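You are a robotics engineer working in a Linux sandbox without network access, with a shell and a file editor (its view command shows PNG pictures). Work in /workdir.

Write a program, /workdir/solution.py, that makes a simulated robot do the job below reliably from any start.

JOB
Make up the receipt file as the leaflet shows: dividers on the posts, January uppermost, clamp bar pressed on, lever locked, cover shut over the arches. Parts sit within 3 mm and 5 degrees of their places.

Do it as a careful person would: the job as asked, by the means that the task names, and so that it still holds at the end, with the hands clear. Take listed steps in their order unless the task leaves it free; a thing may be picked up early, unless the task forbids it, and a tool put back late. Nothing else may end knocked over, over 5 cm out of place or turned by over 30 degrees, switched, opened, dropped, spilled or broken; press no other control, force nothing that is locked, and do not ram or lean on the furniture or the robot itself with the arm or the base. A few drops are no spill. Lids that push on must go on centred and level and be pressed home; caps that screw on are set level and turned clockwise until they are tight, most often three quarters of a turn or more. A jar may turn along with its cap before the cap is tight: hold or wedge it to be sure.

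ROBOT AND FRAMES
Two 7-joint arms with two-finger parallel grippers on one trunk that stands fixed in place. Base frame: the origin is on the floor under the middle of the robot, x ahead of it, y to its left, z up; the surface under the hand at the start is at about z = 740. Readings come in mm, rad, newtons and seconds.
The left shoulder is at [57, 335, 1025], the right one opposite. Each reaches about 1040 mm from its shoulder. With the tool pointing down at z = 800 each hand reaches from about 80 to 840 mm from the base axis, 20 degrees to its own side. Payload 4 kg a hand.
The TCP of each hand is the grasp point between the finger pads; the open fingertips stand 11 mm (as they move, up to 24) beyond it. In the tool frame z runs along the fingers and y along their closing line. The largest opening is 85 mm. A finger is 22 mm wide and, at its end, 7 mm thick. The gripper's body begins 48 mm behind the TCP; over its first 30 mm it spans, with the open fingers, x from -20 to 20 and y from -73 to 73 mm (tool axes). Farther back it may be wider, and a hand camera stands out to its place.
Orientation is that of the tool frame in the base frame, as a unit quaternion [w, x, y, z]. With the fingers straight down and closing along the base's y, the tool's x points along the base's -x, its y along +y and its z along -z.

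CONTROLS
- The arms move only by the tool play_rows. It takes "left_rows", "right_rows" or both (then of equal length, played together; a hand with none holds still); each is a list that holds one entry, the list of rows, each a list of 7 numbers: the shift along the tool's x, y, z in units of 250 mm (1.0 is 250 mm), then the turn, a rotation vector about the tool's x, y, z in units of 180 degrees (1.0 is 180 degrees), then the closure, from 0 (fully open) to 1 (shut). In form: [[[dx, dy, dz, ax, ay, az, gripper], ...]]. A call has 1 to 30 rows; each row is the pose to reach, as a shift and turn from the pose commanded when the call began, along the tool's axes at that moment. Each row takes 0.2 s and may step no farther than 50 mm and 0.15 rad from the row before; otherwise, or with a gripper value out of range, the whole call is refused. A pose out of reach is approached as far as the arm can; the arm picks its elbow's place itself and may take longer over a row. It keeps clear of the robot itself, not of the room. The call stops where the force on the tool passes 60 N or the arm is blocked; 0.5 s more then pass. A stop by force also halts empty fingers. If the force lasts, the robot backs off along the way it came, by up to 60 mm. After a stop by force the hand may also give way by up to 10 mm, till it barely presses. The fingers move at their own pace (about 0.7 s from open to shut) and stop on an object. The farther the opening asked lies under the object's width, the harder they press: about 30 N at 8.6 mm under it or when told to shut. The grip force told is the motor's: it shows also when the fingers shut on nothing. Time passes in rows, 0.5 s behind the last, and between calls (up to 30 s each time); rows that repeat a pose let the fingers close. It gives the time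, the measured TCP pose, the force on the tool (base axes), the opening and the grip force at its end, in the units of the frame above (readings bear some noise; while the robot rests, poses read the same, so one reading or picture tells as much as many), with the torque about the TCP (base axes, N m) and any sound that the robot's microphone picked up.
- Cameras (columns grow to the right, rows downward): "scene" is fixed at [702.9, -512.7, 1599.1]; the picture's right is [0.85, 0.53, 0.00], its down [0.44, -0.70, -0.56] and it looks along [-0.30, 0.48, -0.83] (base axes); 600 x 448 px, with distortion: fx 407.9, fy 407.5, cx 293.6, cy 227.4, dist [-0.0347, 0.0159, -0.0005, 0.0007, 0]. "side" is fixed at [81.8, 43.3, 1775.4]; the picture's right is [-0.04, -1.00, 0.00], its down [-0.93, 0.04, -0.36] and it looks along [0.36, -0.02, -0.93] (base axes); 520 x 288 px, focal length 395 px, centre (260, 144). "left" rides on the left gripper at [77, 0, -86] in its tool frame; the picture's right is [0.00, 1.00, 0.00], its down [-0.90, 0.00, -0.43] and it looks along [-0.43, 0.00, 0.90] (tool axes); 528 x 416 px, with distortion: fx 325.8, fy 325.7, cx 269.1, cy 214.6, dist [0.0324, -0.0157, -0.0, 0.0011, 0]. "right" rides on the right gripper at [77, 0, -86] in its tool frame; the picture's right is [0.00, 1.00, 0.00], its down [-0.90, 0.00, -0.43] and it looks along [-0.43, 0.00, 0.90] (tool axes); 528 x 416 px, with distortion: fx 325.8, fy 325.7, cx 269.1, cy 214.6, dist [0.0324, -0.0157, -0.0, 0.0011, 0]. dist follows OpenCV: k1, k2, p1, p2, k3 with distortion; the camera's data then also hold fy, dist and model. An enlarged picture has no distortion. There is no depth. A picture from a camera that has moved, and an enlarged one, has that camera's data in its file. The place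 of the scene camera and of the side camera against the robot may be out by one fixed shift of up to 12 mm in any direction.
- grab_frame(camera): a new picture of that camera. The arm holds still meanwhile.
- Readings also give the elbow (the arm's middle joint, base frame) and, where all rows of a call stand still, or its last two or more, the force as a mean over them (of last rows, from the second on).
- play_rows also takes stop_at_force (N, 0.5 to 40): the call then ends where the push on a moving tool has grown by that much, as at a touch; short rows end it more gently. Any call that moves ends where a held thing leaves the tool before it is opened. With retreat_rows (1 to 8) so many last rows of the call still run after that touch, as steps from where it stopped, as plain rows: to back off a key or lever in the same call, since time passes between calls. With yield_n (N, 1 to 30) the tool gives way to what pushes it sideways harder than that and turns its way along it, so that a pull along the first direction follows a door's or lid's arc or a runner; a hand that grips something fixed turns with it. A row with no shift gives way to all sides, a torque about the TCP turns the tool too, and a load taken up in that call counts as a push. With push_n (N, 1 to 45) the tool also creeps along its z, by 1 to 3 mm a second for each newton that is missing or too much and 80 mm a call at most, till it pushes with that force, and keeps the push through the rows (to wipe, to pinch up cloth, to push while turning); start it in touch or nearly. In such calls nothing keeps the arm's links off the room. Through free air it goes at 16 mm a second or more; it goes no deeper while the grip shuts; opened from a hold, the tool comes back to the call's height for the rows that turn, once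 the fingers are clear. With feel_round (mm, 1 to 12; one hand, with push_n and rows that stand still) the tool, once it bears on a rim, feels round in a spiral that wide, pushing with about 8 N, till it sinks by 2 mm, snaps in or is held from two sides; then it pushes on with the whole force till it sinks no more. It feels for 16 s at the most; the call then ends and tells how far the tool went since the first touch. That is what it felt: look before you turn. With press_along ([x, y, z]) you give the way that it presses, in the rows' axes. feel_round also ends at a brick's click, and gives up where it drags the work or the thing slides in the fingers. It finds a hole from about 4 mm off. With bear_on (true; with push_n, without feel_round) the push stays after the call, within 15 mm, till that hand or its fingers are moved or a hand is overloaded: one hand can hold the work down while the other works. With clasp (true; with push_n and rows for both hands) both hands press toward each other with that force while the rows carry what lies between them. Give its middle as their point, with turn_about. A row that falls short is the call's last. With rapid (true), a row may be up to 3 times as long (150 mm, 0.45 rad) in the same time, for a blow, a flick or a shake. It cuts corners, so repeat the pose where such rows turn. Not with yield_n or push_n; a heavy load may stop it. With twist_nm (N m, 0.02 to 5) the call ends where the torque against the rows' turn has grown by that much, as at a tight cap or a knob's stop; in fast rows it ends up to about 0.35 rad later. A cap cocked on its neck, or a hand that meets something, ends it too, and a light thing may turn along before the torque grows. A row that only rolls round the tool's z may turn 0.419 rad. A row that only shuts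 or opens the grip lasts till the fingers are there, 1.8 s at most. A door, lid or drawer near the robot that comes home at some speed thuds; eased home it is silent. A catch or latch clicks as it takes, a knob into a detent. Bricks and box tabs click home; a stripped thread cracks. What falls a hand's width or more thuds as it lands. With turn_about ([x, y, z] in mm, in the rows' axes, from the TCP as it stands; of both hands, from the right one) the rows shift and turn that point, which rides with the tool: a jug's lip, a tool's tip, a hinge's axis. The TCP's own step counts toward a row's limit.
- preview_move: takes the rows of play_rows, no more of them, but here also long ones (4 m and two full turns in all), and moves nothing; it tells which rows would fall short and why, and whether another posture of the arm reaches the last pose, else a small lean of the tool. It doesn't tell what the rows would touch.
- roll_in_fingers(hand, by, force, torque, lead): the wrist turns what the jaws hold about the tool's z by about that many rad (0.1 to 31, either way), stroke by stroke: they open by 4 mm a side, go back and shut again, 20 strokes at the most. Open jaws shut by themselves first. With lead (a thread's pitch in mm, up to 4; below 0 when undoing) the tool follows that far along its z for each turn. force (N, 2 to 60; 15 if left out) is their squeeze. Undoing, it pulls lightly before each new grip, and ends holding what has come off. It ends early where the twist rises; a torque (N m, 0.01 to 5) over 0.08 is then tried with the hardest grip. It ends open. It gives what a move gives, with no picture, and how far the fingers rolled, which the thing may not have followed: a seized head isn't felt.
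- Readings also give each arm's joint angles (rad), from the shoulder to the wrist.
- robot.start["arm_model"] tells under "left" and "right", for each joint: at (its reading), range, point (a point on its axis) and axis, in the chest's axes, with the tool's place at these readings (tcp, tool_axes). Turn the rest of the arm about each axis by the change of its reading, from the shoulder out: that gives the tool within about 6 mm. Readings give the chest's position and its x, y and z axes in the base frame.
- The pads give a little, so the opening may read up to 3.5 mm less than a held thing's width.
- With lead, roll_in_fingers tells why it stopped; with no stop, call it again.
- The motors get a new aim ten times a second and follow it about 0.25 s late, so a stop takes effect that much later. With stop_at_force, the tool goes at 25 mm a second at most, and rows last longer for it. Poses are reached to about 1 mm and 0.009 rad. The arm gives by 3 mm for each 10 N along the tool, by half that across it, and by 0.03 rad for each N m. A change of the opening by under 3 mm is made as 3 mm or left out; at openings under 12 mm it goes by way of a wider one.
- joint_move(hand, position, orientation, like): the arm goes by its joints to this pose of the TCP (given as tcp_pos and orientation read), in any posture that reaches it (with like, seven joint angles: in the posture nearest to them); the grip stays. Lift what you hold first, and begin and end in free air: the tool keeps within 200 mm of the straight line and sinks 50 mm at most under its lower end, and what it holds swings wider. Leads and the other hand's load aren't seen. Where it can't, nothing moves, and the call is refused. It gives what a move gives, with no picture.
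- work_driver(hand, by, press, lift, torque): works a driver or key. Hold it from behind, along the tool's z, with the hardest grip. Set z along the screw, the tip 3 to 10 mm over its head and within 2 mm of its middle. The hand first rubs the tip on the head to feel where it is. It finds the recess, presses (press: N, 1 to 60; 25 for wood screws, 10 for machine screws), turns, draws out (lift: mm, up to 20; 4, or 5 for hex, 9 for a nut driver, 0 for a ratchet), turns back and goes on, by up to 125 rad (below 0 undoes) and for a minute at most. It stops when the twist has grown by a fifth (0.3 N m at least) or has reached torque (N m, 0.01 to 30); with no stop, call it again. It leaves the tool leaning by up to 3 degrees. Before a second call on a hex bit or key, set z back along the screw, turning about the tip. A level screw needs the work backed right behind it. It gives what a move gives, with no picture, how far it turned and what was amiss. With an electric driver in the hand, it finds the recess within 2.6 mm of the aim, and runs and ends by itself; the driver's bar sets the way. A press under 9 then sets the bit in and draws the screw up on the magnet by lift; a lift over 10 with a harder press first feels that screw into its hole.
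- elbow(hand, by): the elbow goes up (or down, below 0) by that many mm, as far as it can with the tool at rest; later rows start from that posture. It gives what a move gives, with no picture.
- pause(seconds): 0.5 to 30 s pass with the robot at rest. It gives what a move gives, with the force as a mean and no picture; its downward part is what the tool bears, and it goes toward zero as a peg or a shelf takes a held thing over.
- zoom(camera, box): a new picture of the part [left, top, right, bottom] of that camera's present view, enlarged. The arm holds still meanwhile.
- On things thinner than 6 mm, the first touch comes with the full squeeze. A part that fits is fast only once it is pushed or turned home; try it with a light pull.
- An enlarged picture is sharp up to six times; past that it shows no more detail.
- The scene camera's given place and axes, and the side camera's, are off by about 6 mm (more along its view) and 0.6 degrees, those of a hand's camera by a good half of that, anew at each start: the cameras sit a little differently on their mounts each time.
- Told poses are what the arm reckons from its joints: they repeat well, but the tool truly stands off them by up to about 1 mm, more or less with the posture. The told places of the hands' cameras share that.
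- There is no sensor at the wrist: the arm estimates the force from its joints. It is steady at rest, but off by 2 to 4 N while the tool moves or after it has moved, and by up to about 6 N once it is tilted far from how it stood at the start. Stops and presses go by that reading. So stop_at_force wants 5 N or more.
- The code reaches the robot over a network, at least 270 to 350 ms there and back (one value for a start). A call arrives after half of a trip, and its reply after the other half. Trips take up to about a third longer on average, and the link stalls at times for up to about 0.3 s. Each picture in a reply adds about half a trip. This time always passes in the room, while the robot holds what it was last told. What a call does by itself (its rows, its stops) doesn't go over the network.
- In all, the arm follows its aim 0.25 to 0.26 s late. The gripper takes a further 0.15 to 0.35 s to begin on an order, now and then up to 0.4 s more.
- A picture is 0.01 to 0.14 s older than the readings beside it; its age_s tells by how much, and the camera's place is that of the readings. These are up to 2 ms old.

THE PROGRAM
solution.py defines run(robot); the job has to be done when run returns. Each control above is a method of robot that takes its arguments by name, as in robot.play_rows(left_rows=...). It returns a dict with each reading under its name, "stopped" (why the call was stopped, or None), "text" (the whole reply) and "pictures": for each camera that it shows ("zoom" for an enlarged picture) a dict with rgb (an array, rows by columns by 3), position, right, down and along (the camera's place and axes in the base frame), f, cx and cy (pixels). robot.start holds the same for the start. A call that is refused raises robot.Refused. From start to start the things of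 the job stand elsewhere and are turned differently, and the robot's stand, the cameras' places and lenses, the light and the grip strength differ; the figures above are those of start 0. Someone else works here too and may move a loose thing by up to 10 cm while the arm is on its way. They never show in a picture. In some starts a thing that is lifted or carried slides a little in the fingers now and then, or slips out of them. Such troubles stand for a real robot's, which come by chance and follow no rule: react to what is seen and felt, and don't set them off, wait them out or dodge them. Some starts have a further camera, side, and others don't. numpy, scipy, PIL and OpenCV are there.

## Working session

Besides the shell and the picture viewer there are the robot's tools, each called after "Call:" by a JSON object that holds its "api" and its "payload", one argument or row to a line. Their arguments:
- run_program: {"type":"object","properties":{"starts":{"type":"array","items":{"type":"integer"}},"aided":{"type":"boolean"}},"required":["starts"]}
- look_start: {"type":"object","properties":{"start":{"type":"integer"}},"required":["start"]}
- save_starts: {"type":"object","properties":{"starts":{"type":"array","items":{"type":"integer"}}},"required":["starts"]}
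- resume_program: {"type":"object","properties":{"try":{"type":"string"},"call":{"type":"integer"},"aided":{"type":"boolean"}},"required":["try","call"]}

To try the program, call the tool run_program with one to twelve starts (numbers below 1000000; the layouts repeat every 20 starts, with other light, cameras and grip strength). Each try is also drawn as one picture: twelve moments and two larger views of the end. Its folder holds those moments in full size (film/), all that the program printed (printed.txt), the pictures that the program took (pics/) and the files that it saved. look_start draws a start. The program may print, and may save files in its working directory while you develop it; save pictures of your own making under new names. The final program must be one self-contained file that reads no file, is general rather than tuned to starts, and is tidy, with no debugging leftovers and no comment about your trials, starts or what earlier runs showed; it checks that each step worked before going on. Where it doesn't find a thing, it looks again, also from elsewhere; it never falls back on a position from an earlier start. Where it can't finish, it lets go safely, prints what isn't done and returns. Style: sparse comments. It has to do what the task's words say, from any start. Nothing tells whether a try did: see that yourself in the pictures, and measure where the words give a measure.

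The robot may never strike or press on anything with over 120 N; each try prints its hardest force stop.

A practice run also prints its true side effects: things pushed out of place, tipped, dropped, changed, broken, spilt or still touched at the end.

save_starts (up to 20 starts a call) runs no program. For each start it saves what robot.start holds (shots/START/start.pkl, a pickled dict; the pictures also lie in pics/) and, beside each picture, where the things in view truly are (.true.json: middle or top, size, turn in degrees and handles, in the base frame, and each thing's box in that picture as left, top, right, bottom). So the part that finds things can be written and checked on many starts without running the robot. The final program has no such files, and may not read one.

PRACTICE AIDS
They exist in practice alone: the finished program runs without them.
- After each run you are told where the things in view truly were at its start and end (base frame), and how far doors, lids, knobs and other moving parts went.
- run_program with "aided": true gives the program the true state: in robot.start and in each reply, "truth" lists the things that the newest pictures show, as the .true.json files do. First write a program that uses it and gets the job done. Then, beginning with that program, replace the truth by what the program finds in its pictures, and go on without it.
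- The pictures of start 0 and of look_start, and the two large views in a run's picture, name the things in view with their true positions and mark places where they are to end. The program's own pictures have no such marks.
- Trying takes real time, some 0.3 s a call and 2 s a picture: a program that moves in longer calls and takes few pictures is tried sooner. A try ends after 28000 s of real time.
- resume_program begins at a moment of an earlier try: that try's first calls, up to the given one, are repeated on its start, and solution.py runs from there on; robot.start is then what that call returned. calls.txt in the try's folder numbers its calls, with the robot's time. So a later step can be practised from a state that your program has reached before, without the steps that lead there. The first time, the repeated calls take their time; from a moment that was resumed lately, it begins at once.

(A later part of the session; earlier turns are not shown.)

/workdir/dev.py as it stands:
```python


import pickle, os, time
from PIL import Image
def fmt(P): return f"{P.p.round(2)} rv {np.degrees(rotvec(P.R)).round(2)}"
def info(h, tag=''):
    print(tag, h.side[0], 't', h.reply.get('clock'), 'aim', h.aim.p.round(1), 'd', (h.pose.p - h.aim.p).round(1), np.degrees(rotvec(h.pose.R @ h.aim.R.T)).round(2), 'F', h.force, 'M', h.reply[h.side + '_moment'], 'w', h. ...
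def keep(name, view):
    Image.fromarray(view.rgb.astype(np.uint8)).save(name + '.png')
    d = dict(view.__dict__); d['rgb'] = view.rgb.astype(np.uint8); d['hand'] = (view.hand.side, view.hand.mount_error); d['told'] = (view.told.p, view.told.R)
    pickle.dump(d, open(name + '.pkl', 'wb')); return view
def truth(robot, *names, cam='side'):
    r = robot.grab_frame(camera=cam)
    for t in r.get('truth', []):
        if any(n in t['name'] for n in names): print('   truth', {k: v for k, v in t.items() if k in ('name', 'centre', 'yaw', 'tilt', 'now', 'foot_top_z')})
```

View /workdir/tmp/a.png

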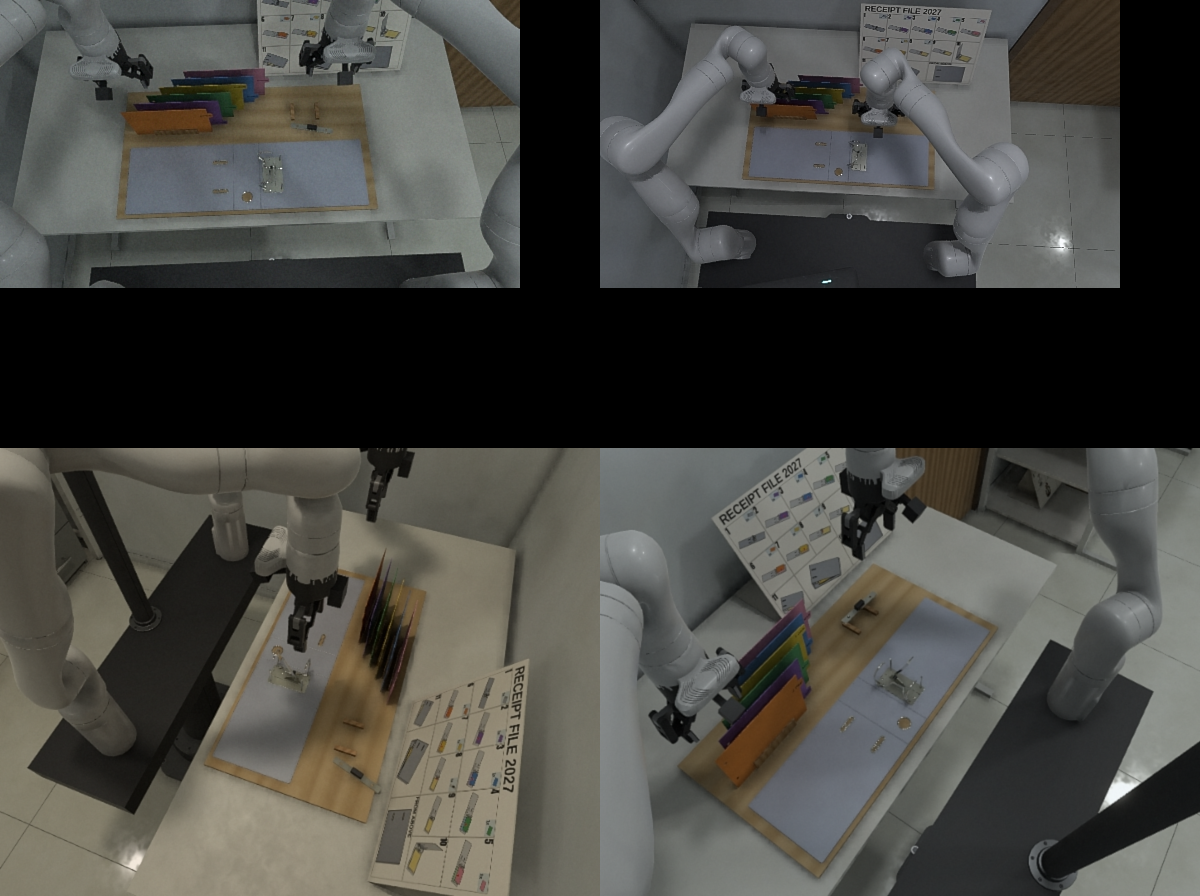

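```bash
cd /workdir; ls; cat build.sh; cat src/a_base.py
```

```text
an1.py
an2.py
an3.py
build.sh
cal1.py
cal2.py
cal3.py
d1.py
d2.py
dev.py
e1.py
e2.py
e3.py
e4.py
e5.py
kin.py
lib.py
mk.sh
mont.py
off.py
ortho.py
pics
runs
shots
solution.py
src
start0
t1.py
tmp
#!/bin/bash
cat src/*.py ${1:+dev.py} "$@" > solution.py
"""Make up the receipt file: dividers on the posts, clamp bar, lever, cover.

Lengths are in mm. The file's frame has its origin between the posts on the inside of the back board,
x across the file (away from the robot), y toward the front board and z up.
"""
import cv2
import numpy as np
from scipy.ndimage import gaussian_filter1d
from scipy.optimize import least_squares
from scipy.spatial.transform import Rotation

X, Y, Z = np.eye(3)
CAMERA_AT, CAMERA_TILT = np.array([77.0, 0.0, -86.0]), 25.5
FULL_OPENING, FINGERTIP = 85.0, 23.0

FILE_Z = 750.0
FILE_HALF, FILE_ENDS, HINGES = 92.4, (-226.2, 408.2), (56.0, 127.0)
BOARD = (-102.0, 268.0, -248.0, 432.0)
POST_X, POST_TOP = 40.0, 48.6
SHEET_HALF, SHEET_MARGIN, SHEET_LENGTH = 74.0, 11.0, 210.0

# June first, so that January lies uppermost; hues in degrees
DIVIDERS = {"purple": 272, "blue": 210, "green": 128, "pink": 338, "orange": 24, "yellow": 50}

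LEFT_POSTURE = (-0.33, 0.7, -1.2, 1.8, 0.6, 0.9, 0.4)
RIGHT_POSTURE = (-0.15, 1.0, -1.1, 1.6, 0.5, 0.7, 0.8)


class Failed(Exception):
    pass


# ---------------------------------------------------------------- geometry

def unit(v):
    v = np.asarray(v, float)
    return v / np.linalg.norm(v, axis=-1, keepdims=True)


def turn(axis, degrees):
    return Rotation.from_rotvec(unit(axis) * np.radians(degrees)).as_matrix()


def rotvec(R):
    return Rotation.from_matrix(R).as_rotvec()


class Pose:
    def __init__(self, p=(0, 0, 0), R=np.eye(3)):
        self.p, self.R = np.array(p, float), np.array(R, float)

    def __matmul__(self, other):
        if isinstance(other, Pose):
            return Pose(self @ other.p, self.R @ other.R)
        return np.asarray(other, float) @ self.R.T + self.p

    def __add__(self, shift):
        return Pose(self.p + shift, self.R)

    def inv(self):
        return Pose(-self.R.T @ self.p, self.R.T)

    def ahead(self, distance):
        return self + distance * self.R[:, 2]

    def yaw(self):
        return np.degrees(np.arctan2(self.R[1, 0], self.R[0, 0]))


def tool_axes(along, camera_side):
    z = unit(along)
    x = unit(camera_side - z * (z @ camera_side))
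    return np.column_stack([x, np.cross(z, x), z])


def view_pose(eye, along, camera_side):
    """The tool pose that puts the hand's camera at eye, looking along the given direction."""
    R = tool_axes(along, np.asarray(camera_side, float)) @ turn(Y, CAMERA_TILT)
    return Pose(eye - R @ CAMERA_AT, R)


# ---------------------------------------------------------------- arms

class Kinematics:
    def __init__(self, start, side):
        model = start["arm_model"][side]
        chest = Pose(start["chest position"], np.transpose(start["chest axes"]))
        self.zero, self.limits = np.array(model["at"]), np.array(model["range"])
        self.points, self.axes = chest @ model["point"], unit(model["axis"]) @ chest.R.T
        self.tool = chest @ Pose(model["tcp"], Rotation.from_matrix(np.transpose(model["tool_axes"])).as_matrix())

    def forward(self, q):
        link, points, axes = Pose(), [], []
        turns = Rotation.from_rotvec(self.axes * (q - self.zero)[:, None]).as_matrix()
        for point, axis, R in zip(self.points, self.axes, turns):
            points.append(link @ point)
            axes.append(link.R @ axis)
            link = link @ Pose(point - R @ point, R)
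        return link @ self.tool, np.array(points), np.array(axes)

    def solve(self, goal, seed):
        """Joint angles for a pose, near the seed and away from the joints' ends."""
        seed = np.array(seed, float)
        low, high = self.limits.T
        q = seed.copy()
        for step in range(45):
            tool, points, axes = self.forward(q)
            error = np.r_[(goal.p - tool.p) / 300, rotvec(goal.R @ tool.R.T)]
            J = np.r_[np.cross(axes, tool.p - points).T / 300, axes.T]
            inverse = J.T @ np.linalg.inv(J @ J.T + 1e-3 * np.eye(6))
            change = inverse @ error
            if step < 30:
                wish = 0.3 * (np.exp((low - q) / 0.3) - np.exp((q - high) / 0.3)) + 0.05 * (seed - q)
                change += (np.eye(7) - inverse @ J) @ wish
            q = np.clip(q + change / max(1, np.abs(change).max() / 0.4), low + 0.03, high - 0.03)
        return q


class Hand:
    """One arm with its gripper and camera; `aim` is the commanded pose and `pose` the measured one."""

    def __init__(self, robot, side):
        self.robot, self.side = robot, side
        self.kinematics = Kinematics(robot.start, side)
        self.mount_error = np.zeros(6)
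        self.read(robot.start)
        self.aim, self.opening = self.pose, FULL_OPENING

    def read(self, reply):
        w, x, y, z = reply[self.side + "_orientation"]
        self.pose = Pose(reply[self.side + "_tcp_pos"], Rotation.from_quat([x, y, z, w]).as_matrix())
        self.force = np.array(reply[self.side + "_force"])
        self.width = reply[self.side + "_width"]
        self.joints = np.array(reply[self.side + "_joint angles"])
        self.reply = reply

    def play(self, poses, **options):
        """Runs through the poses, one a row; tells whether the call was stopped."""
        for first in range(0, len(poses), 30):
            part = poses[first:first + 30]
            steps = [self.aim.inv() @ pose for pose in part]
            closure = 1 - self.opening / FULL_OPENING
            rows = [[*map(float, s.p / 250), *map(float, rotvec(s.R) / np.pi), closure] for s in steps]
            self.read(self.robot.play_rows(**{self.side + "_rows": [rows]}, **options))
            self.aim = part[-1]
            off = self.aim.inv() @ self.pose
            fell_short = np.linalg.norm(off.p) > 4 + 0.5 * np.linalg.norm(self.force) or np.linalg.norm(rotvec(off.R)) > 0.06
            if self.reply["stopped"] or fell_short:
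                self.aim = self.pose
                return True
        return False

    def move(self, *goals, step=40.0, step_turn=0.13, **options):
        poses, last = [], self.aim
        for goal in goals:
            swing = rotvec(last.R.T @ goal.R)
            n = int(max(np.linalg.norm(goal.p - last.p) / step, np.linalg.norm(swing) / step_turn)) + 1
            poses += [Pose(last.p + (goal.p - last.p) * k, last.R @ Rotation.from_rotvec(swing * k).as_matrix())
                      for k in np.arange(1, n + 1) / n]
            last = goal
        return self.play(poses + [last], **options)

    def settle(self, goal, points=((0, 0, 0),), within=0.5, tries=4):
        """Corrects the pose until the given points of the tool's frame are measured at their goal."""
        for _ in range(tries):
            if np.linalg.norm(self.pose @ points - goal @ points, axis=1).max() < within:
                break
            self.aim = self.pose
            self.move(goal, step=15)

    def jump(self, goal, posture):
        x, y, z, w = Rotation.from_matrix(goal.R).as_quat().tolist()
        like = self.kinematics.solve(goal, posture).tolist()
        self.read(self.robot.joint_move(hand=self.side, position=goal.p.tolist(), orientation=[w, x, y, z], like=like))
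        self.aim = self.pose if self.reply["stopped"] else goal

    def grip(self, opening):
        self.opening = float(opening)
        self.play([self.aim] * 3)

    def look(self):
        return View(self.robot.grab_frame(camera=self.side)["pictures"][self.side], self)

    def zoom(self, view, point, times):
        """An enlarged picture around a point; the hand stands as it did for the given view."""
        size = np.array(view.rgb.shape[1::-1])
        half = size / times / 2
        middle = np.clip(view.project(point), half, size - half)
        box = np.r_[middle - half, middle + half].round().astype(int).tolist()
        return View(self.robot.zoom(camera=self.side, box=box)["pictures"]["zoom"], self)


# ---------------------------------------------------------------- pictures

class View:
    """A picture from a hand's camera, with the camera's place corrected by the hand's mount error."""

    def __init__(self, picture, hand):
        self.rgb, self.hand = np.asarray(picture["rgb"], np.float32), hand
        self.told = Pose(picture["position"], np.column_stack([picture[k] for k in ("right", "down", "along")]))
        self.focal = np.array([picture["f"], picture.get("fy", picture["f"])])
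        self.centre = np.array([picture["cx"], picture["cy"]])
        self.distortion = np.array(picture.get("dist", np.zeros(5)), float)

    @property
    def camera(self):
        error = self.hand.mount_error
        return self.told @ Pose(error[:3], Rotation.from_rotvec(np.radians(error[3:])).as_matrix())

    def project(self, points):
        local = self.camera.inv() @ points
        depth = np.maximum(local[..., 2], 1e-3)
        x, y = np.clip(local[..., 0] / depth, -1.2, 1.2), np.clip(local[..., 1] / depth, -1.2, 1.2)
        k1, k2, p1, p2, k3 = self.distortion
        r2 = x * x + y * y
        radial = 1 + r2 * (k1 + r2 * (k2 + r2 * k3))
        u = x * radial + 2 * p1 * x * y + p2 * (r2 + 2 * x * x)
        v = y * radial + 2 * p2 * x * y + p1 * (r2 + 2 * y * y)
        return np.stack([u, v], -1) * self.focal + self.centre

    def sample(self, points):
        """Colours seen at the points; NaN outside the picture."""
        at = (self.project(points) - 0.5).astype(np.float32).reshape(len(points), -1, 2)
        colours = cv2.remap(self.rgb, at[..., 0], at[..., 1], cv2.INTER_LINEAR, borderValue=(np.nan,) * 3)
        return colours.reshape(np.shape(points))

    def sight(self, points):
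        """Directions toward the points in the camera's own axes, which no later correction changes."""
        return unit(self.camera.inv() @ points)

    def hit(self, sights, plane):
        """Where lines of sight meet the plane z = 0 of a frame, in that frame."""
        camera = plane.inv() @ self.camera
        rays = sights @ camera.R.T
        return camera.p - rays * (camera.p[2] / rays[..., 2:])

    def pixel(self, point):
        return np.linalg.norm(point - self.camera.p) / self.focal[0]


def chroma(colours):
    return colours / (colours.sum(-1, keepdims=True) + 10)


def warmth(colours):
    c = chroma(colours)
    return c[..., 0] - c[..., 2]


def grid(frame, xs, ys):
    return frame @ np.stack(np.broadcast_arrays(xs[None, :], ys[:, None], 0.0), -1)


def profiles(view, frame, points, normal, reach):
    """Colours along the normal through each point of a frame's plane, in steps of half a pixel."""
    step = view.pixel(frame @ points.mean(0)) / 2
    t = np.arange(-reach - 9 * step, reach + 9 * step, step)
    sideways = np.linspace(-1.5, 1.5, 5)[:, None] * np.cross(Z, normal)
    return t, view.sample(frame @ (points[:, None, None] + t[:, None, None] * normal + sideways)).mean(2)


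def peaks(t, strength, choice=None):
    """Index and refined place of the highest value in each row, away from the row's ends."""
    strength = np.nan_to_num(strength)
    rows = np.arange(len(strength))
    k = np.nan_to_num(strength if choice is None else choice)[:, 8:-8].argmax(1) + 8
    before, at, after = (strength[rows, k + d] for d in (-1, 0, 1))
    shift = np.clip(0.5 * (before - after) / np.minimum(before - 2 * at + after, -1e-9), -1.5, 1.5)
    return rows, k, t[k] + shift * (t[1] - t[0])


class Edge:
    """Points seen on a straight edge that lies at a known offset along a normal in some frame."""

    def __init__(self, view, frame, points, normal, found, good):
        self.view, self.normal, self.offset = view, normal, points[0] @ normal
        self.sights = view.sight(frame @ (points + found[:, None] * normal))[good]

    def misses(self, frame):
        return self.view.hit(self.sights, frame) @ self.normal - self.offset


def line(a, b, spacing):
    a, b = np.array([*a, 0.0]), np.array([*b, 0.0])
    return np.linspace(a, b, int(np.linalg.norm(b - a) / spacing) + 1)


def moved(frame, change):
    return Pose(frame.p + change[:3], turn(Z, change[3]) @ frame.R)
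```

```bash
cd /workdir; cat src/b_see.py; echo ------; cat dev.py; echo ------; cat d1.py; echo ------; cat d2.py; echo -----; cat off.py
```

```text
def spot_file(views):
    """Rough place of the file: the best match of its outline on the wooden board in a plan view."""
    cell = 4.0
    xs, ys = np.arange(120, 880, cell), np.arange(-640, 640, cell)
    seen = np.array([warmth(view.sample(grid(Pose([0, 0, FILE_Z]), xs, ys))) for view in views])
    wood = np.nan_to_num(np.clip((seen - 0.09) / 0.06, -1, 1)).sum(0) / np.maximum(np.isfinite(seen).sum(0), 1)
    best = (-np.inf, None)
    us, vs = np.arange(-170, 340, cell), np.arange(-300, 490, cell)
    for yaw in np.arange(-10, 10.1, 2):
        x, y, _ = np.moveaxis(grid(Pose(R=turn(Z, -yaw)), us, vs), -1, 0)

        def within(x0, x1, y0, y1, margin=0):
            return (x > x0 - margin) & (x < x1 + margin) & (y > y0 - margin) & (y < y1 + margin)

        pattern = 2.0 * within(*BOARD) - within(*BOARD, margin=25)
        pattern[within(-FILE_HALF, FILE_HALF, *FILE_ENDS)] = -1
        pattern[within(110, 400, -20, 500)] = 0
        score = cv2.matchTemplate(wood.astype(np.float32), pattern.astype(np.float32), cv2.TM_CCORR) / np.abs(pattern).sum()
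        row, column = np.unravel_index(score.argmax(), score.shape)
        if score[row, column] > best[0]:
            best = score[row, column], Pose([xs[column] - us[0], ys[row] - vs[0], FILE_Z], turn(Z, yaw))
    return best[1] if best[0] > 0.3 else None


def file_edges(view, frame, reach):
    """The cover's outline against the wood, where the view has the cover's side of it."""
    (y0, y1), half = FILE_ENDS, FILE_HALF
    edges = []
    for points, normal in ((line((-half, y0 + 8), (-half, y1 - 8), 5), -X), (line((half, y0 + 8), (half, y1 - 8), 5), X),
                           (line((8 - half, y0), (half - 8, y0), 4), -Y), (line((8 - half, y1), (half - 8, y1), 4), Y)):
        points = points[np.isfinite(view.sample(frame @ points)[:, 0])]
        if len(points) < 6 or (frame.inv() @ view.camera.p - points[0]) @ normal > 0:
            continue
        t, colours = profiles(view, frame, points, normal, reach)
        warm = warmth(colours)
        rows, k, found = peaks(t, gaussian_filter1d(warm, 2, axis=1, order=1))
        inner, outer = warm[rows, k - 7], warm[rows, k + 7]
        good = (outer - inner > 0.12) & (outer - inner < 0.42) & (np.abs(inner + 0.05) < 0.13) & (colours[rows, k - 7].sum(1) > 90)
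        if good.sum() >= 6:
            edges.append(Edge(view, frame, points, normal, found, good))
    return edges


def hinge_edges(view, frame):
    """The cover's two folds, which show as dark lines."""
    edges = []
    for y in HINGES:
        points = line((6 - FILE_HALF, y), (FILE_HALF - 6, y), 3)
        points = points[np.isfinite(view.sample(frame @ points)[:, 0])]
        if len(points) < 15:
            continue
        t, colours = profiles(view, frame, points, Y, 3.0)
        light = np.log(colours.sum(-1) + 10)
        rows, k, found = peaks(t, gaussian_filter1d(light, 0.9 / (t[1] - t[0]), axis=1, order=2, mode="nearest"))
        good = np.abs(found - np.median(found)) < 0.6
        if good.mean() > 0.4:
            edges.append(Edge(view, frame, points, Y, found, good))
    return edges


def fit_frame(frame, edges, spread):
    """Shifts and turns a frame onto edges; spread is how far it may be out in x, y, z and yaw."""
    def misses(change):
        return np.concatenate([edge.misses(moved(frame, change)) for edge in edges] + [change / spread])

    return moved(frame, least_squares(misses, np.zeros(4), loss="cauchy", f_scale=0.4).x)


def calibrate(frame, views, hands):
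    """Fits the file's place together with the mount errors of the hands' cameras."""
    spread = np.tile([2.5, 2.5, 2.5, 0.3, 0.3, 0.3], len(hands))

    def misses(values):
        for hand, error in zip(hands, values[4:].reshape(-1, 6)):
            hand.mount_error = error
        trial = moved(frame, values)
        return np.concatenate([edge.misses(trial) for edge in edges] + [values[4:] / spread, [(trial.p[2] - FILE_Z) / 2]])

    for reach in (9.0, 4.0, 2.0):
        edges = [edge for view in views for edge in file_edges(view, frame, reach)]
        if len(edges) < 6:
            return None
        guess = np.r_[np.zeros(4), np.ravel([hand.mount_error for hand in hands])]
        values = least_squares(misses, guess, loss="soft_l1", f_scale=0.1 * reach, x_scale="jac").x
        left_over = np.median(np.abs(misses(values)))
        frame = moved(frame, values)
    return frame if left_over < 0.5 else None


def hue_match(colours, name):
    """True where a colour is that of the named divider."""
    h, s, v = np.moveaxis(cv2.cvtColor(np.nan_to_num(colours).reshape(1, -1, 3) / 255, cv2.COLOR_RGB2HSV)[0], -1, 0)
    off = np.abs((h[:, None] - np.array(list(DIVIDERS.values())) + 180) % 360 - 180)
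    least = 0.66 if name in ("orange", "yellow") else 0.3
    match = (off.argmin(1) == list(DIVIDERS).index(name)) & (off.min(1) < 28) & (s > least) & (v > 0.1)
    return match.reshape(colours.shape[:-1])


def fit_sheet(view, frame, name, reach=9.0):
    """The pose of a divider (origin between its holes, on its face) from its punched end."""
    inside = view.sample(grid(frame, np.linspace(-55, 55, 20), np.linspace(-30, -10, 6)))
    own = hue_match(inside, name)
    if own.mean() < 0.5:
        return None
    colour = np.median(chroma(inside[own]), axis=0)
    half, margin = SHEET_HALF, SHEET_MARGIN
    for reach in (reach, 2.0):
        edges = []
        for points, normal in ((line((4 - half, margin), (half - 4, margin), 2.5), Y),
                               (line((-half, -50), (-half, margin - 4), 2.5), -X), (line((half, -50), (half, margin - 4), 2.5), X)):
            t, colours = profiles(view, frame, points, normal, reach)
            unlike = np.linalg.norm(chroma(colours) - colour, axis=-1)
            rise = gaussian_filter1d(unlike, 2, axis=1, order=1)
            rows, k, found = peaks(t, rise, rise * (np.roll(unlike, 6, axis=1) < 0.05))
            good = (unlike[rows, k - 7] < 0.05) & (unlike[rows, k + 7] - unlike[rows, k - 7] > 0.05)
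            if good.sum() < 6:
                return None
            edges.append(Edge(view, frame, points, normal, found, good))
        frame = fit_frame(frame, edges, np.array([50, 50, 10, 20]))
    return frame if all(np.median(np.abs(edge.misses(frame))) < 0.5 for edge in edges) else None
------


import pickle, os, time
from PIL import Image
def fmt(P): return f"{P.p.round(2)} rv {np.degrees(rotvec(P.R)).round(2)}"
def info(h, tag=''):
    print(tag, h.side[0], 't', h.reply.get('clock'), 'aim', h.aim.p.round(1), 'd', (h.pose.p - h.aim.p).round(1), np.degrees(rotvec(h.pose.R @ h.aim.R.T)).round(2), 'F', h.force, 'M', h.reply[h.side + '_moment'], 'w', h.width, (h.reply['stopped'] or '')[:60], *[l for l in h.reply['text'].split('\n') if 'sound' in l or 'heard' in l])
def keep(name, view):
    Image.fromarray(view.rgb.astype(np.uint8)).save(name + '.png')
    d = dict(view.__dict__); d['rgb'] = view.rgb.astype(np.uint8); d['hand'] = (view.hand.side, view.hand.mount_error); d['told'] = (view.told.p, view.told.R)
    pickle.dump(d, open(name + '.pkl', 'wb')); return view
def truth(robot, *names, cam='side'):
    r = robot.grab_frame(camera=cam)
    for t in r.get('truth', []):
        if any(n in t['name'] for n in names): print('   truth', {k: v for k, v in t.items() if k in ('name', 'centre', 'yaw', 'tilt', 'now', 'foot_top_z')})
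------

def run(robot):
    print(os.getcwd(), os.path.exists('/workdir/NOTES.md'))
    L, R = Hand(robot, 'left'), Hand(robot, 'right')
    views = [keep('start_' + h.side, View(robot.start['pictures'][h.side], h)) for h in (L, R)]
    F = spot_file(views)
    R.jump(F @ view_pose([40, -170, 420], -Z, Y), RIGHT_POSTURE); info(R); views.append(keep('r_over', R.look()))
    L.jump(F @ view_pose([20, 240, 420], -Z, -Y), LEFT_POSTURE); info(L); views.append(keep('l_over', L.look()))
    L.move(F @ view_pose([-20, -10, 400], -Z, -Y)); info(L); v = keep('l_top', L.look()); views.append(v)
    R.opening = 12
    R.move(F @ view_pose([186, 150, 380], [0, 0.35, -1], Y)); info(R); rv = keep('r_rack', R.look()); views.append(rv)
    F = calibrate(F, views, [L, R]); print(fmt(F), L.mount_error.round(2), R.mount_error.round(2))
    keep('r_rackz', R.zoom(rv, F @ [186, 230, 146], 1.8))
    keep('l_topz', L.zoom(v, F @ [0, 10, 0], 2.5))
    a = np.radians(30)
    G = F @ Pose([131 + 22 - 2, 252 - 99 + 8, 147], tool_axes([0, np.cos(a), -np.sin(a)], Z))
    sheet = F @ Pose([131 + 22 - 2, 252 + 111 - 11, 72], turn(Y, -90))
    R.move(G.ahead(-45) + 30 * Z, G.ahead(-45)); R.settle(G.ahead(-45), within=0.8); info(R)
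    R.move(G, step=12, stop_at_force=6); info(R)
    R.grip(0); info(R, 'shut')
    hold = R.pose.inv() @ sheet
    R.move(G + 40 * Z, step=15); info(R)
    stage = F @ Pose([0, -35, POST_TOP + 12], turn(X, -15)) @ hold.inv()
    R.move(G + [0, -100, 60], G + [0, -390, 60], stage + 50 * Z, stage); info(R)
    truth(robot, 'divider')
    z = keep('stage', L.zoom(v, F @ [0, -25, POST_TOP], 3))
    S = fit_sheet(z, R.pose @ hold, 'purple'); print('pred', fmt(F.inv() @ R.pose @ hold), 'seen', fmt(F.inv() @ S))
    hold = R.pose.inv() @ S
    holes = hold @ [[-40, 0, 0], [40, 0, 0]]
    def at(x, y, z): return F @ Pose([x, y, POST_TOP + z], turn(X, -15)) @ hold.inv()
    def show(tag):
        z = keep(tag, L.zoom(v, F @ [0, -15, POST_TOP], 3))
        S = fit_sheet(z, R.pose @ hold, 'purple')
        print(tag, 'kin', (F.inv() @ R.pose @ holes - [[-40, 0, POST_TOP], [40, 0, POST_TOP]]).round(2).ravel(), 'seen', None if S is None else (F.inv() @ S @ [[-40, 0, 0], [40, 0, 0]] - [[-40, 0, POST_TOP], [40, 0, POST_TOP]]).round(2).ravel(), R.force)
    R.move(at(0, -3, 6), step=15)
    for i, (x, y) in enumerate([(0, 0), (0, -1), (0, -2), (0, -3), (1, 0), (2, 0), (3, 0), (-2, 0), (0, 1)]):
        R.move(at(x, y, 5), step=15); R.settle(at(x, y, 5), holes); show(f'h{i}')
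        R.move(at(x, y, -5), step=3); show(f'd{i}')
        R.move(R.aim + 10 * Z, step=5)
    truth(robot, 'divider', 'board')
------

def run(robot):
    L, R = Hand(robot, 'left'), Hand(robot, 'right')
    F = Pose([382, -22, 750])
    R.jump(F @ view_pose([-10, 230, 130], [0, 1, -0.55], Z), RIGHT_POSTURE); info(R)
    def finger(tip, tilt):
        T = turn(X, -tilt) @ tool_axes(-Z, X)
        return F @ Pose(np.array(tip) - T @ [0, -42.6, 11], T)
    print(finger([0, 0, 0], 5).R)
    L.jump(finger([0, 415, 60], 5), (-0.9, 0.7, -1.2, 1.8, 0.6, 1.2, 0.0)); info(L); print(L.joints)
    L.move(finger([0, 415, 5], 5)); L.settle(finger([0, 415, 5], 5)); info(L)
    v = R.look(); keep('v', v)
    def pic(n): keep(n, R.zoom(v, F @ [0, 405, 12], 4))
    pic('a0')
    L.move(finger([0, 415, -6], 5), step=2, stop_at_force=5); info(L, 'touch'); print((F.inv() @ L.pose @ [0, -42.6, 11]).round(2)); pic('a1')
    z = (F.inv() @ L.pose @ [0, -42.6, 11])[2]
    L.move(finger([0, 415, z + 0.5], 5)); info(L); print((F.inv() @ L.pose @ [0, -42.6, 11]).round(2))
    L.move(finger([0, 406.5, z + 0.5], 5), step=2); info(L, 'push'); print((F.inv() @ L.pose @ [0, -42.6, 11]).round(2)); pic('a2')
    truth(robot, 'board')
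    for i, h in enumerate((3, 8, 20)):
        L.move(finger([0, 406 - h * h / 562 - 0.3 * i, z + h], 5), step=2); info(L, 'lift'); print((F.inv() @ L.pose @ [0, -42.6, 11]).round(2)); pic(f'a{3+i}')
        truth(robot, 'board')
-----
import glob, pickle
for _f in sorted(glob.glob('/workdir/src/*.py')): exec(compile(open(_f).read(), _f, 'exec'))
exec(open('/workdir/dev.py').read())
class FakeHand:
    def __init__(s, side, e=None): s.side = side; s.mount_error = np.zeros(6) if e is None else e
def load(name, hand=None):
    d = pickle.load(open(name + '.pkl', 'rb'))
    if 'told' not in d: return View(d, hand)
    v = View.__new__(View); v.__dict__.update(d); v.rgb = v.rgb.astype(np.float32); v.told = Pose(*d['told']); v.hand = hand or FakeHand(*d['hand']); return v
def plan(view, frame, xr, yr, res=4, g=10, gain=1.3):
    im = np.nan_to_num(view.sample(grid(frame, np.arange(*xr, 1 / res), np.arange(yr[1], yr[0], -1 / res))))
    im = (255 * (im / 255) ** (1 / gain)).astype(np.uint8).copy()
    if g:
        ov = im.copy()
        for a in np.arange(np.ceil(xr[0] / g) * g, xr[1], g):
            x = int(round((a - xr[0]) * res)); cv2.line(ov, (x, 0), (x, im.shape[0]), (0, 255, 255), 1); cv2.putText(im, str(int(a)), (x + 2, 10), 0, 0.35, (255, 255, 0))
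        for a in np.arange(np.ceil(yr[0] / g) * g, yr[1], g):
            y = int(round((yr[1] - a) * res)); cv2.line(ov, (0, y), (im.shape[1], y), (0, 255, 255), 1); cv2.putText(im, str(int(a)), (2, y - 2), 0, 0.35, (255, 255, 0))
        im = cv2.addWeighted(im, 0.8, ov, 0.2, 0)
    return im
np.set_printoptions(suppress=True, linewidth=200)
```

View /workdir/start0/pics/000_scene.png

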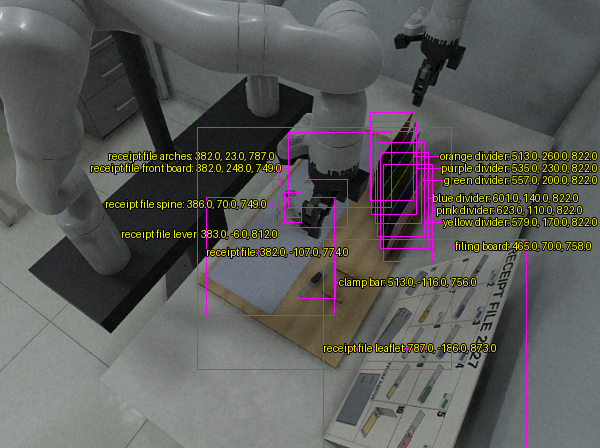

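```bash
cd /workdir; ls runs runs/008 runs/008/pics | head -80; cat shots/0/pics/*scene*.true.json 2>/dev/null | head -c 6000; cat lib.py | head -120
```

```text
runs:
002_start1
003_start0
004_start0
005_start0
006_start0
007_start0
008_start0
{"time_s": 0.0, "things": [{"name": "purple divider", "centre": [535.0, 230.0, 822.0], "size": [222.0, 148.0, 1.0], "yaw": -90.0, "tilt": 91, "foot_top_z": [748.0, 896.0], "box": [371, 121, 416, 214]}, {"name": "blue divider", "centre": [601.0, 140.0, 822.0], "size": [222.0, 148.0, 1.0], "yaw": -90.0, "tilt": 91, "foot_top_z": [748.0, 896.0], "box": [380, 152, 428, 248]}, {"name": "green divider", "centre": [557.0, 200.0, 822.0], "size": [222.0, 148.0, 1.0], "yaw": -90.0, "tilt": 91, "foot_top_z": [748.0, 896.0], "box": [375, 131, 421, 223]}, {"name": "pink divider", "centre": [623.0, 110.0, 822.0], "size": [222.0, 148.0, 1.0], "yaw": -90.0, "tilt": 91, "foot_top_z": [748.0, 896.0], "box": [383, 164, 432, 261]}, {"name": "orange divider", "centre": [513.0, 260.0, 822.0], "size": [222.0, 148.0, 1.0], "yaw": -90.0, "tilt": 91, "foot_top_z": [748.0, 896.0], "box": [370, 112, 413, 200]}, {"name": "yellow divider", "centre": [579.0, 170.0, 822.0], "size": [222.0, 148.0, 1.0], "yaw": -90.0, "tilt": 91, "foot_top_z": [748.0, 896.0], "box": [377, 142, 424, 236]}, {"name": "clamp bar", "centre": [513.0, -116.0, 756.0], "size": [15.0, 118.0, 16.0], "yaw": 168.0, "tilt": 0, "foot_top_z": [748.0, 764.0], "box": [297, 261, 335, 298]}, {"name": "receipt file lever", "centre": [383.0, -6.0, 812.0], "handles": [[365.0, -14.0, 857.0]], "moves": "turns", "axis": [0.0, 1.0, 0.0], "pivot": [401.0, -7.0, 766.0], "now": 68.0, "shut_open": [0.0, 68.0], "box": [284, 192, 301, 222]}, {"name": "receipt file front board", "centre": [382.0, 248.0, 749.0], "handles":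 [[382.0, 383.0, 749.0]], "moves": "turns", "axis": [1.0, 0.0, 0.0], "pivot": [382.0, 105.0, 749.0], "now": -0.0, "shut_open": [101.0, 0.0], "box": [288, 132, 391, 207]}, {"name": "receipt file", "centre": [382.0, -107.0, 774.0], "size": [281.0, 185.0, 53.0], "yaw": -90.0, "tilt": 0, "foot_top_z": [748.0, 801.0], "box": [206, 197, 334, 315]}, {"name": "receipt file arches", "centre": [382.0, 23.0, 787.0], "moves": "turns", "axis": [-1.0, 0.0, 0.0], "pivot": [382.0, 21.0, 754.0], "now": 24.0, "shut_open": [0.0, 25.0], "box": [281, 189, 301, 217]}, {"name": "receipt file leaflet", "centre": [787.0, -186.0, 873.0], "size": [420.0, 193.0, 265.0], "yaw": -89.0, "tilt": 0, "foot_top_z": [740.0, 1005.0], "box": [323, 239, 526, 458]}, {"name": "receipt file lower eyelet spring", "centre": [380.0, 144.0, 750.0], "moves": "slides", "axis": [-1.0, 0.0, 0.0], "now": -0.0, "shut_open": [0.0, 2.0]}, {"name": "filing board", "centre": [465.0, 70.0, 758.0], "size": [680.0, 370.0, 36.0], "yaw": -90.0, "tilt": 0, "foot_top_z": [740.0, 776.0], "box": [197, 127, 451, 369]}, {"name": "receipt file spine", "centre": [386.0, 70.0, 749.0], "handles": [[293.0, 70.0, 749.0]], "moves": "turns", "axis": [1.0, 0.0, 0.0], "pivot": [382.0, 34.0, 749.0], "now": 0.0, "shut_open": [90.0, 0.0], "box": [273, 179, 347, 227]}]}import numpy as np, cv2, pickle
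from scipy.spatial.transform import Rotation as Rot
from PIL import Image

def quat_R(q):
    return Rot.from_quat([q[1], q[2], q[3], q[0]]).as_matrix()
def R_quat(R):
    q = Rot.from_matrix(R).as_quat()
    return [q[3], q[0], q[1], q[2]]
def rot(axis, deg):
    a = np.asarray(axis, float)
    return Rot.from_rotvec(a / np.linalg.norm(a) * np.radians(deg)).as_matrix()
X, Y, Z = np.eye(3)
DOWN = np.diag([-1.0, 1.0, -1.0])
CAM = np.array([77.0, 0, -86])
CAM_ALONG = np.array([-0.4308, 0, 0.9025])

class Arm:
    def __init__(s, robot, hand):
        s.robot, s.hand = robot, hand; s.kin = Kin(robot.start, hand) if 'arm_model' in robot.start else None
        s.read(robot.start); s.p, s.R = s.mp.copy(), s.mR.copy()
        s.grip = float(np.clip(1 - s.width / 85, 0, 1)) if s.width > 3 else 1.0
    def read(s, r):
        h = s.hand
        s.last = r
        if h + '_tcp_pos' not in r: return
        s.mp = np.array(r[h + '_tcp_pos'], float); s.mR = quat_R(r[h + '_orientation'])
        s.force = np.array(r[h + '_force']); s.moment=np.array(r[h + '_moment']); s.width = r[h + '_width']; s.q=r.get(h+'_joint angles')
    def sync(s):
        s.p, s.R = s.mp.copy(), s.mR.copy()
    def play(s, poses, **kw):
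        for i in range(0, len(poses), 30):
            part = poses[i:i + 30]
            rows = [[*(s.R.T @ (p - s.p) / 250), *(Rot.from_matrix(s.R.T @ R).as_rotvec() / np.pi), g] for p, R, g in part]
            r = s.robot.play_rows(**{s.hand + '_rows': [[[float(v) for v in w] for w in rows]]}, **kw)
            s.read(r)
            s.p, s.R, s.grip = part[-1]
            if r['stopped']:
                s.sync(); print('stopped', r['stopped']); break
            if np.linalg.norm(s.mp - s.p) > 3 and np.linalg.norm(s.force) < 6 or Rot.from_matrix(s.mR @ s.R.T).magnitude() > 0.04:
                s.info('SHORT'); s.sync()
        return r
    def path(s, way, step=40, turn=0.13):
        p0, R0, g = s.p, s.R, s.grip
        out = []
        for w in way:
            p1 = p0 if w[0] is None else np.asarray(w[0], float); R1 = R0 if len(w) < 2 or w[1] is None else w[1]
            if len(w) > 2 and w[2] is not None: g = w[2]
            rv = Rot.from_matrix(R0.T @ R1).as_rotvec()
            n = int(max(1, np.ceil(np.linalg.norm(p1 - p0) / step), np.ceil(np.linalg.norm(rv) / turn)))
            out += [(p0 + (p1 - p0) * k / n, R0 @ Rot.from_rotvec(rv * k / n).as_matrix(), g) for k in range(1, n + 1)]
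            p0, R0 = p1, R1
        return out
    def go(s, p=None, R=None, g=None, step=40, turn=0.13, hold=1, **kw):
        P = s.path([(p, R, g)], step, turn)
        return s.play(P + [P[-1]] * hold, **kw)
    def joint(s, p, R, like=None):
        kw = {} if like is None else {'like': list(like)}
        r = s.robot.joint_move(hand=s.hand, position=[float(v) for v in p], orientation=[float(v) for v in R_quat(R)], **kw)
        s.read(r); s.p, s.R = np.array(p, float), R
        if r['stopped']: s.sync(); print('stopped', r['stopped'])
        return r
    def info(s, tag=''):
        print(tag, s.hand, 't', s.last.get('clock'), 'cmd', s.p.round(1), 'meas', s.mp.round(1), 'dR', np.degrees(Rot.from_matrix(s.mR @ s.R.T).as_rotvec()).round(2), 'F', s.force, 'M', s.moment, 'w', s.width, 'q', s.q)

def look_pose(target, R, dist):
    return np.asarray(target, float) - R @ (CAM + CAM_ALONG * dist)

def save(name, pic):
    Image.fromarray(pic['rgb']).save(name + '.png')
    pickle.dump(pic, open(name + '.pkl', 'wb'))

def project(pic, P):
    d = np.asarray(P, float) - pic['position']
    z = d @ pic['along']; x = d @ pic['right'] / z; y = d @ pic['down'] / z
    if 'dist' in pic:
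        k1, k2, p1, p2, k3 = pic['dist']; r2 = x * x + y * y; k = 1 + k1 * r2 + k2 * r2**2 + k3 * r2**3
        x, y = x * k + 2 * p1 * x * y + p2 * (r2 + 2 * x * x), y * k + p1 * (r2 + 2 * y * y) + 2 * p2 * x * y
    return np.stack([pic['f'] * x + pic['cx'], pic.get('fy', pic['f']) * y + pic['cy']], -1)

def rays(pic, uv):
    uv = np.asarray(uv, float)
    K = np.array([[pic['f'], 0, pic['cx']], [0, pic.get('fy', pic['f']), pic['cy']], [0, 0, 1]])
    n = cv2.undistortPoints(uv.reshape(-1, 1, 2), K, np.array(pic.get('dist', np.zeros(5)), float)).reshape(uv.shape)
    d = n[..., :1] * pic['right'] + n[..., 1:] * pic['down'] + pic['along']
    return d / np.linalg.norm(d, axis=-1, keepdims=True)

def on_plane(pic, uv, z, n=Z):
    d = rays(pic, uv)
    return pic['position'] + d * ((z - pic['position'] @ n) / (d @ n))[..., None]

def snap(robot, cam, name, at=None, mag=3):
    p = robot.grab_frame(camera=cam)['pictures'][cam]; save(name, p)
    if at is not None:
        for i, a in enumerate(np.reshape(at, (-1, 3))):
            u, v = project(p, a); H, W = p['rgb'].shape[:2]; w, h = W / mag / 2, H / mag / 2
            u = np.clip(u, w, W - w); v = np.clip(v, h, H - h)
            save(f'{name}z{i}', robot.zoom(camera=cam, box=[int(u - w), int(v - h), int(u + w), int(v + h)])['pictures']['zoom'])
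    return p
class Kin:
    def __init__(s, start, hand):
        m = start['arm_model'][hand]
        C = np.array(start['chest axes'], float).T; c = np.array(start['chest position'], float)
        s.at = np.array(m['at']); s.lim = np.array(m['range'])
        s.pt = np.array(m['point']) @ C.T + c; s.ax = np.array(m['axis']) @ C.T
        s.ax /= np.linalg.norm(s.ax, axis=1, keepdims=True)
        s.tcp = C @ m['tcp'] + c; s.R = Rot.from_matrix(C @ np.array(m['tool_axes']).T).as_matrix()
    def fk(s, q):
        Rs = Rot.from_rotvec(s.ax * (np.asarray(q) - s.at)[:, None]).as_matrix()
        R, t = np.eye(3), np.zeros(3); pts, axs = [], []
        for i in range(7):
            pts.append(R @ s.pt[i] + t); axs.append(R @ s.ax[i])
            t = t + R @ (s.pt[i] - Rs[i] @ s.pt[i]); R = R @ Rs[i]
        return R @ s.tcp + t, R @ s.R, np.array(pts), np.array(axs)
    def ik(s, p, R, q, margin=0.03, n=60, pull=None):
        q = np.array(q, float); lo, hi = s.lim[:, 0] + margin, s.lim[:, 1] - margin
        for it in range(n):
            p1, R1, pts, axs = s.fk(q)
            e = np.r_[(p - p1) / 300, Rot.from_matrix(R @ R1.T).as_rotvec()]
            if np.linalg.norm(e) < 1e-4 and (pull is None or it > n // 2): breakls: cannot access 'runs/008': No such file or directory
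ls: cannot access 'runs/008/pics': No such file or directory
```

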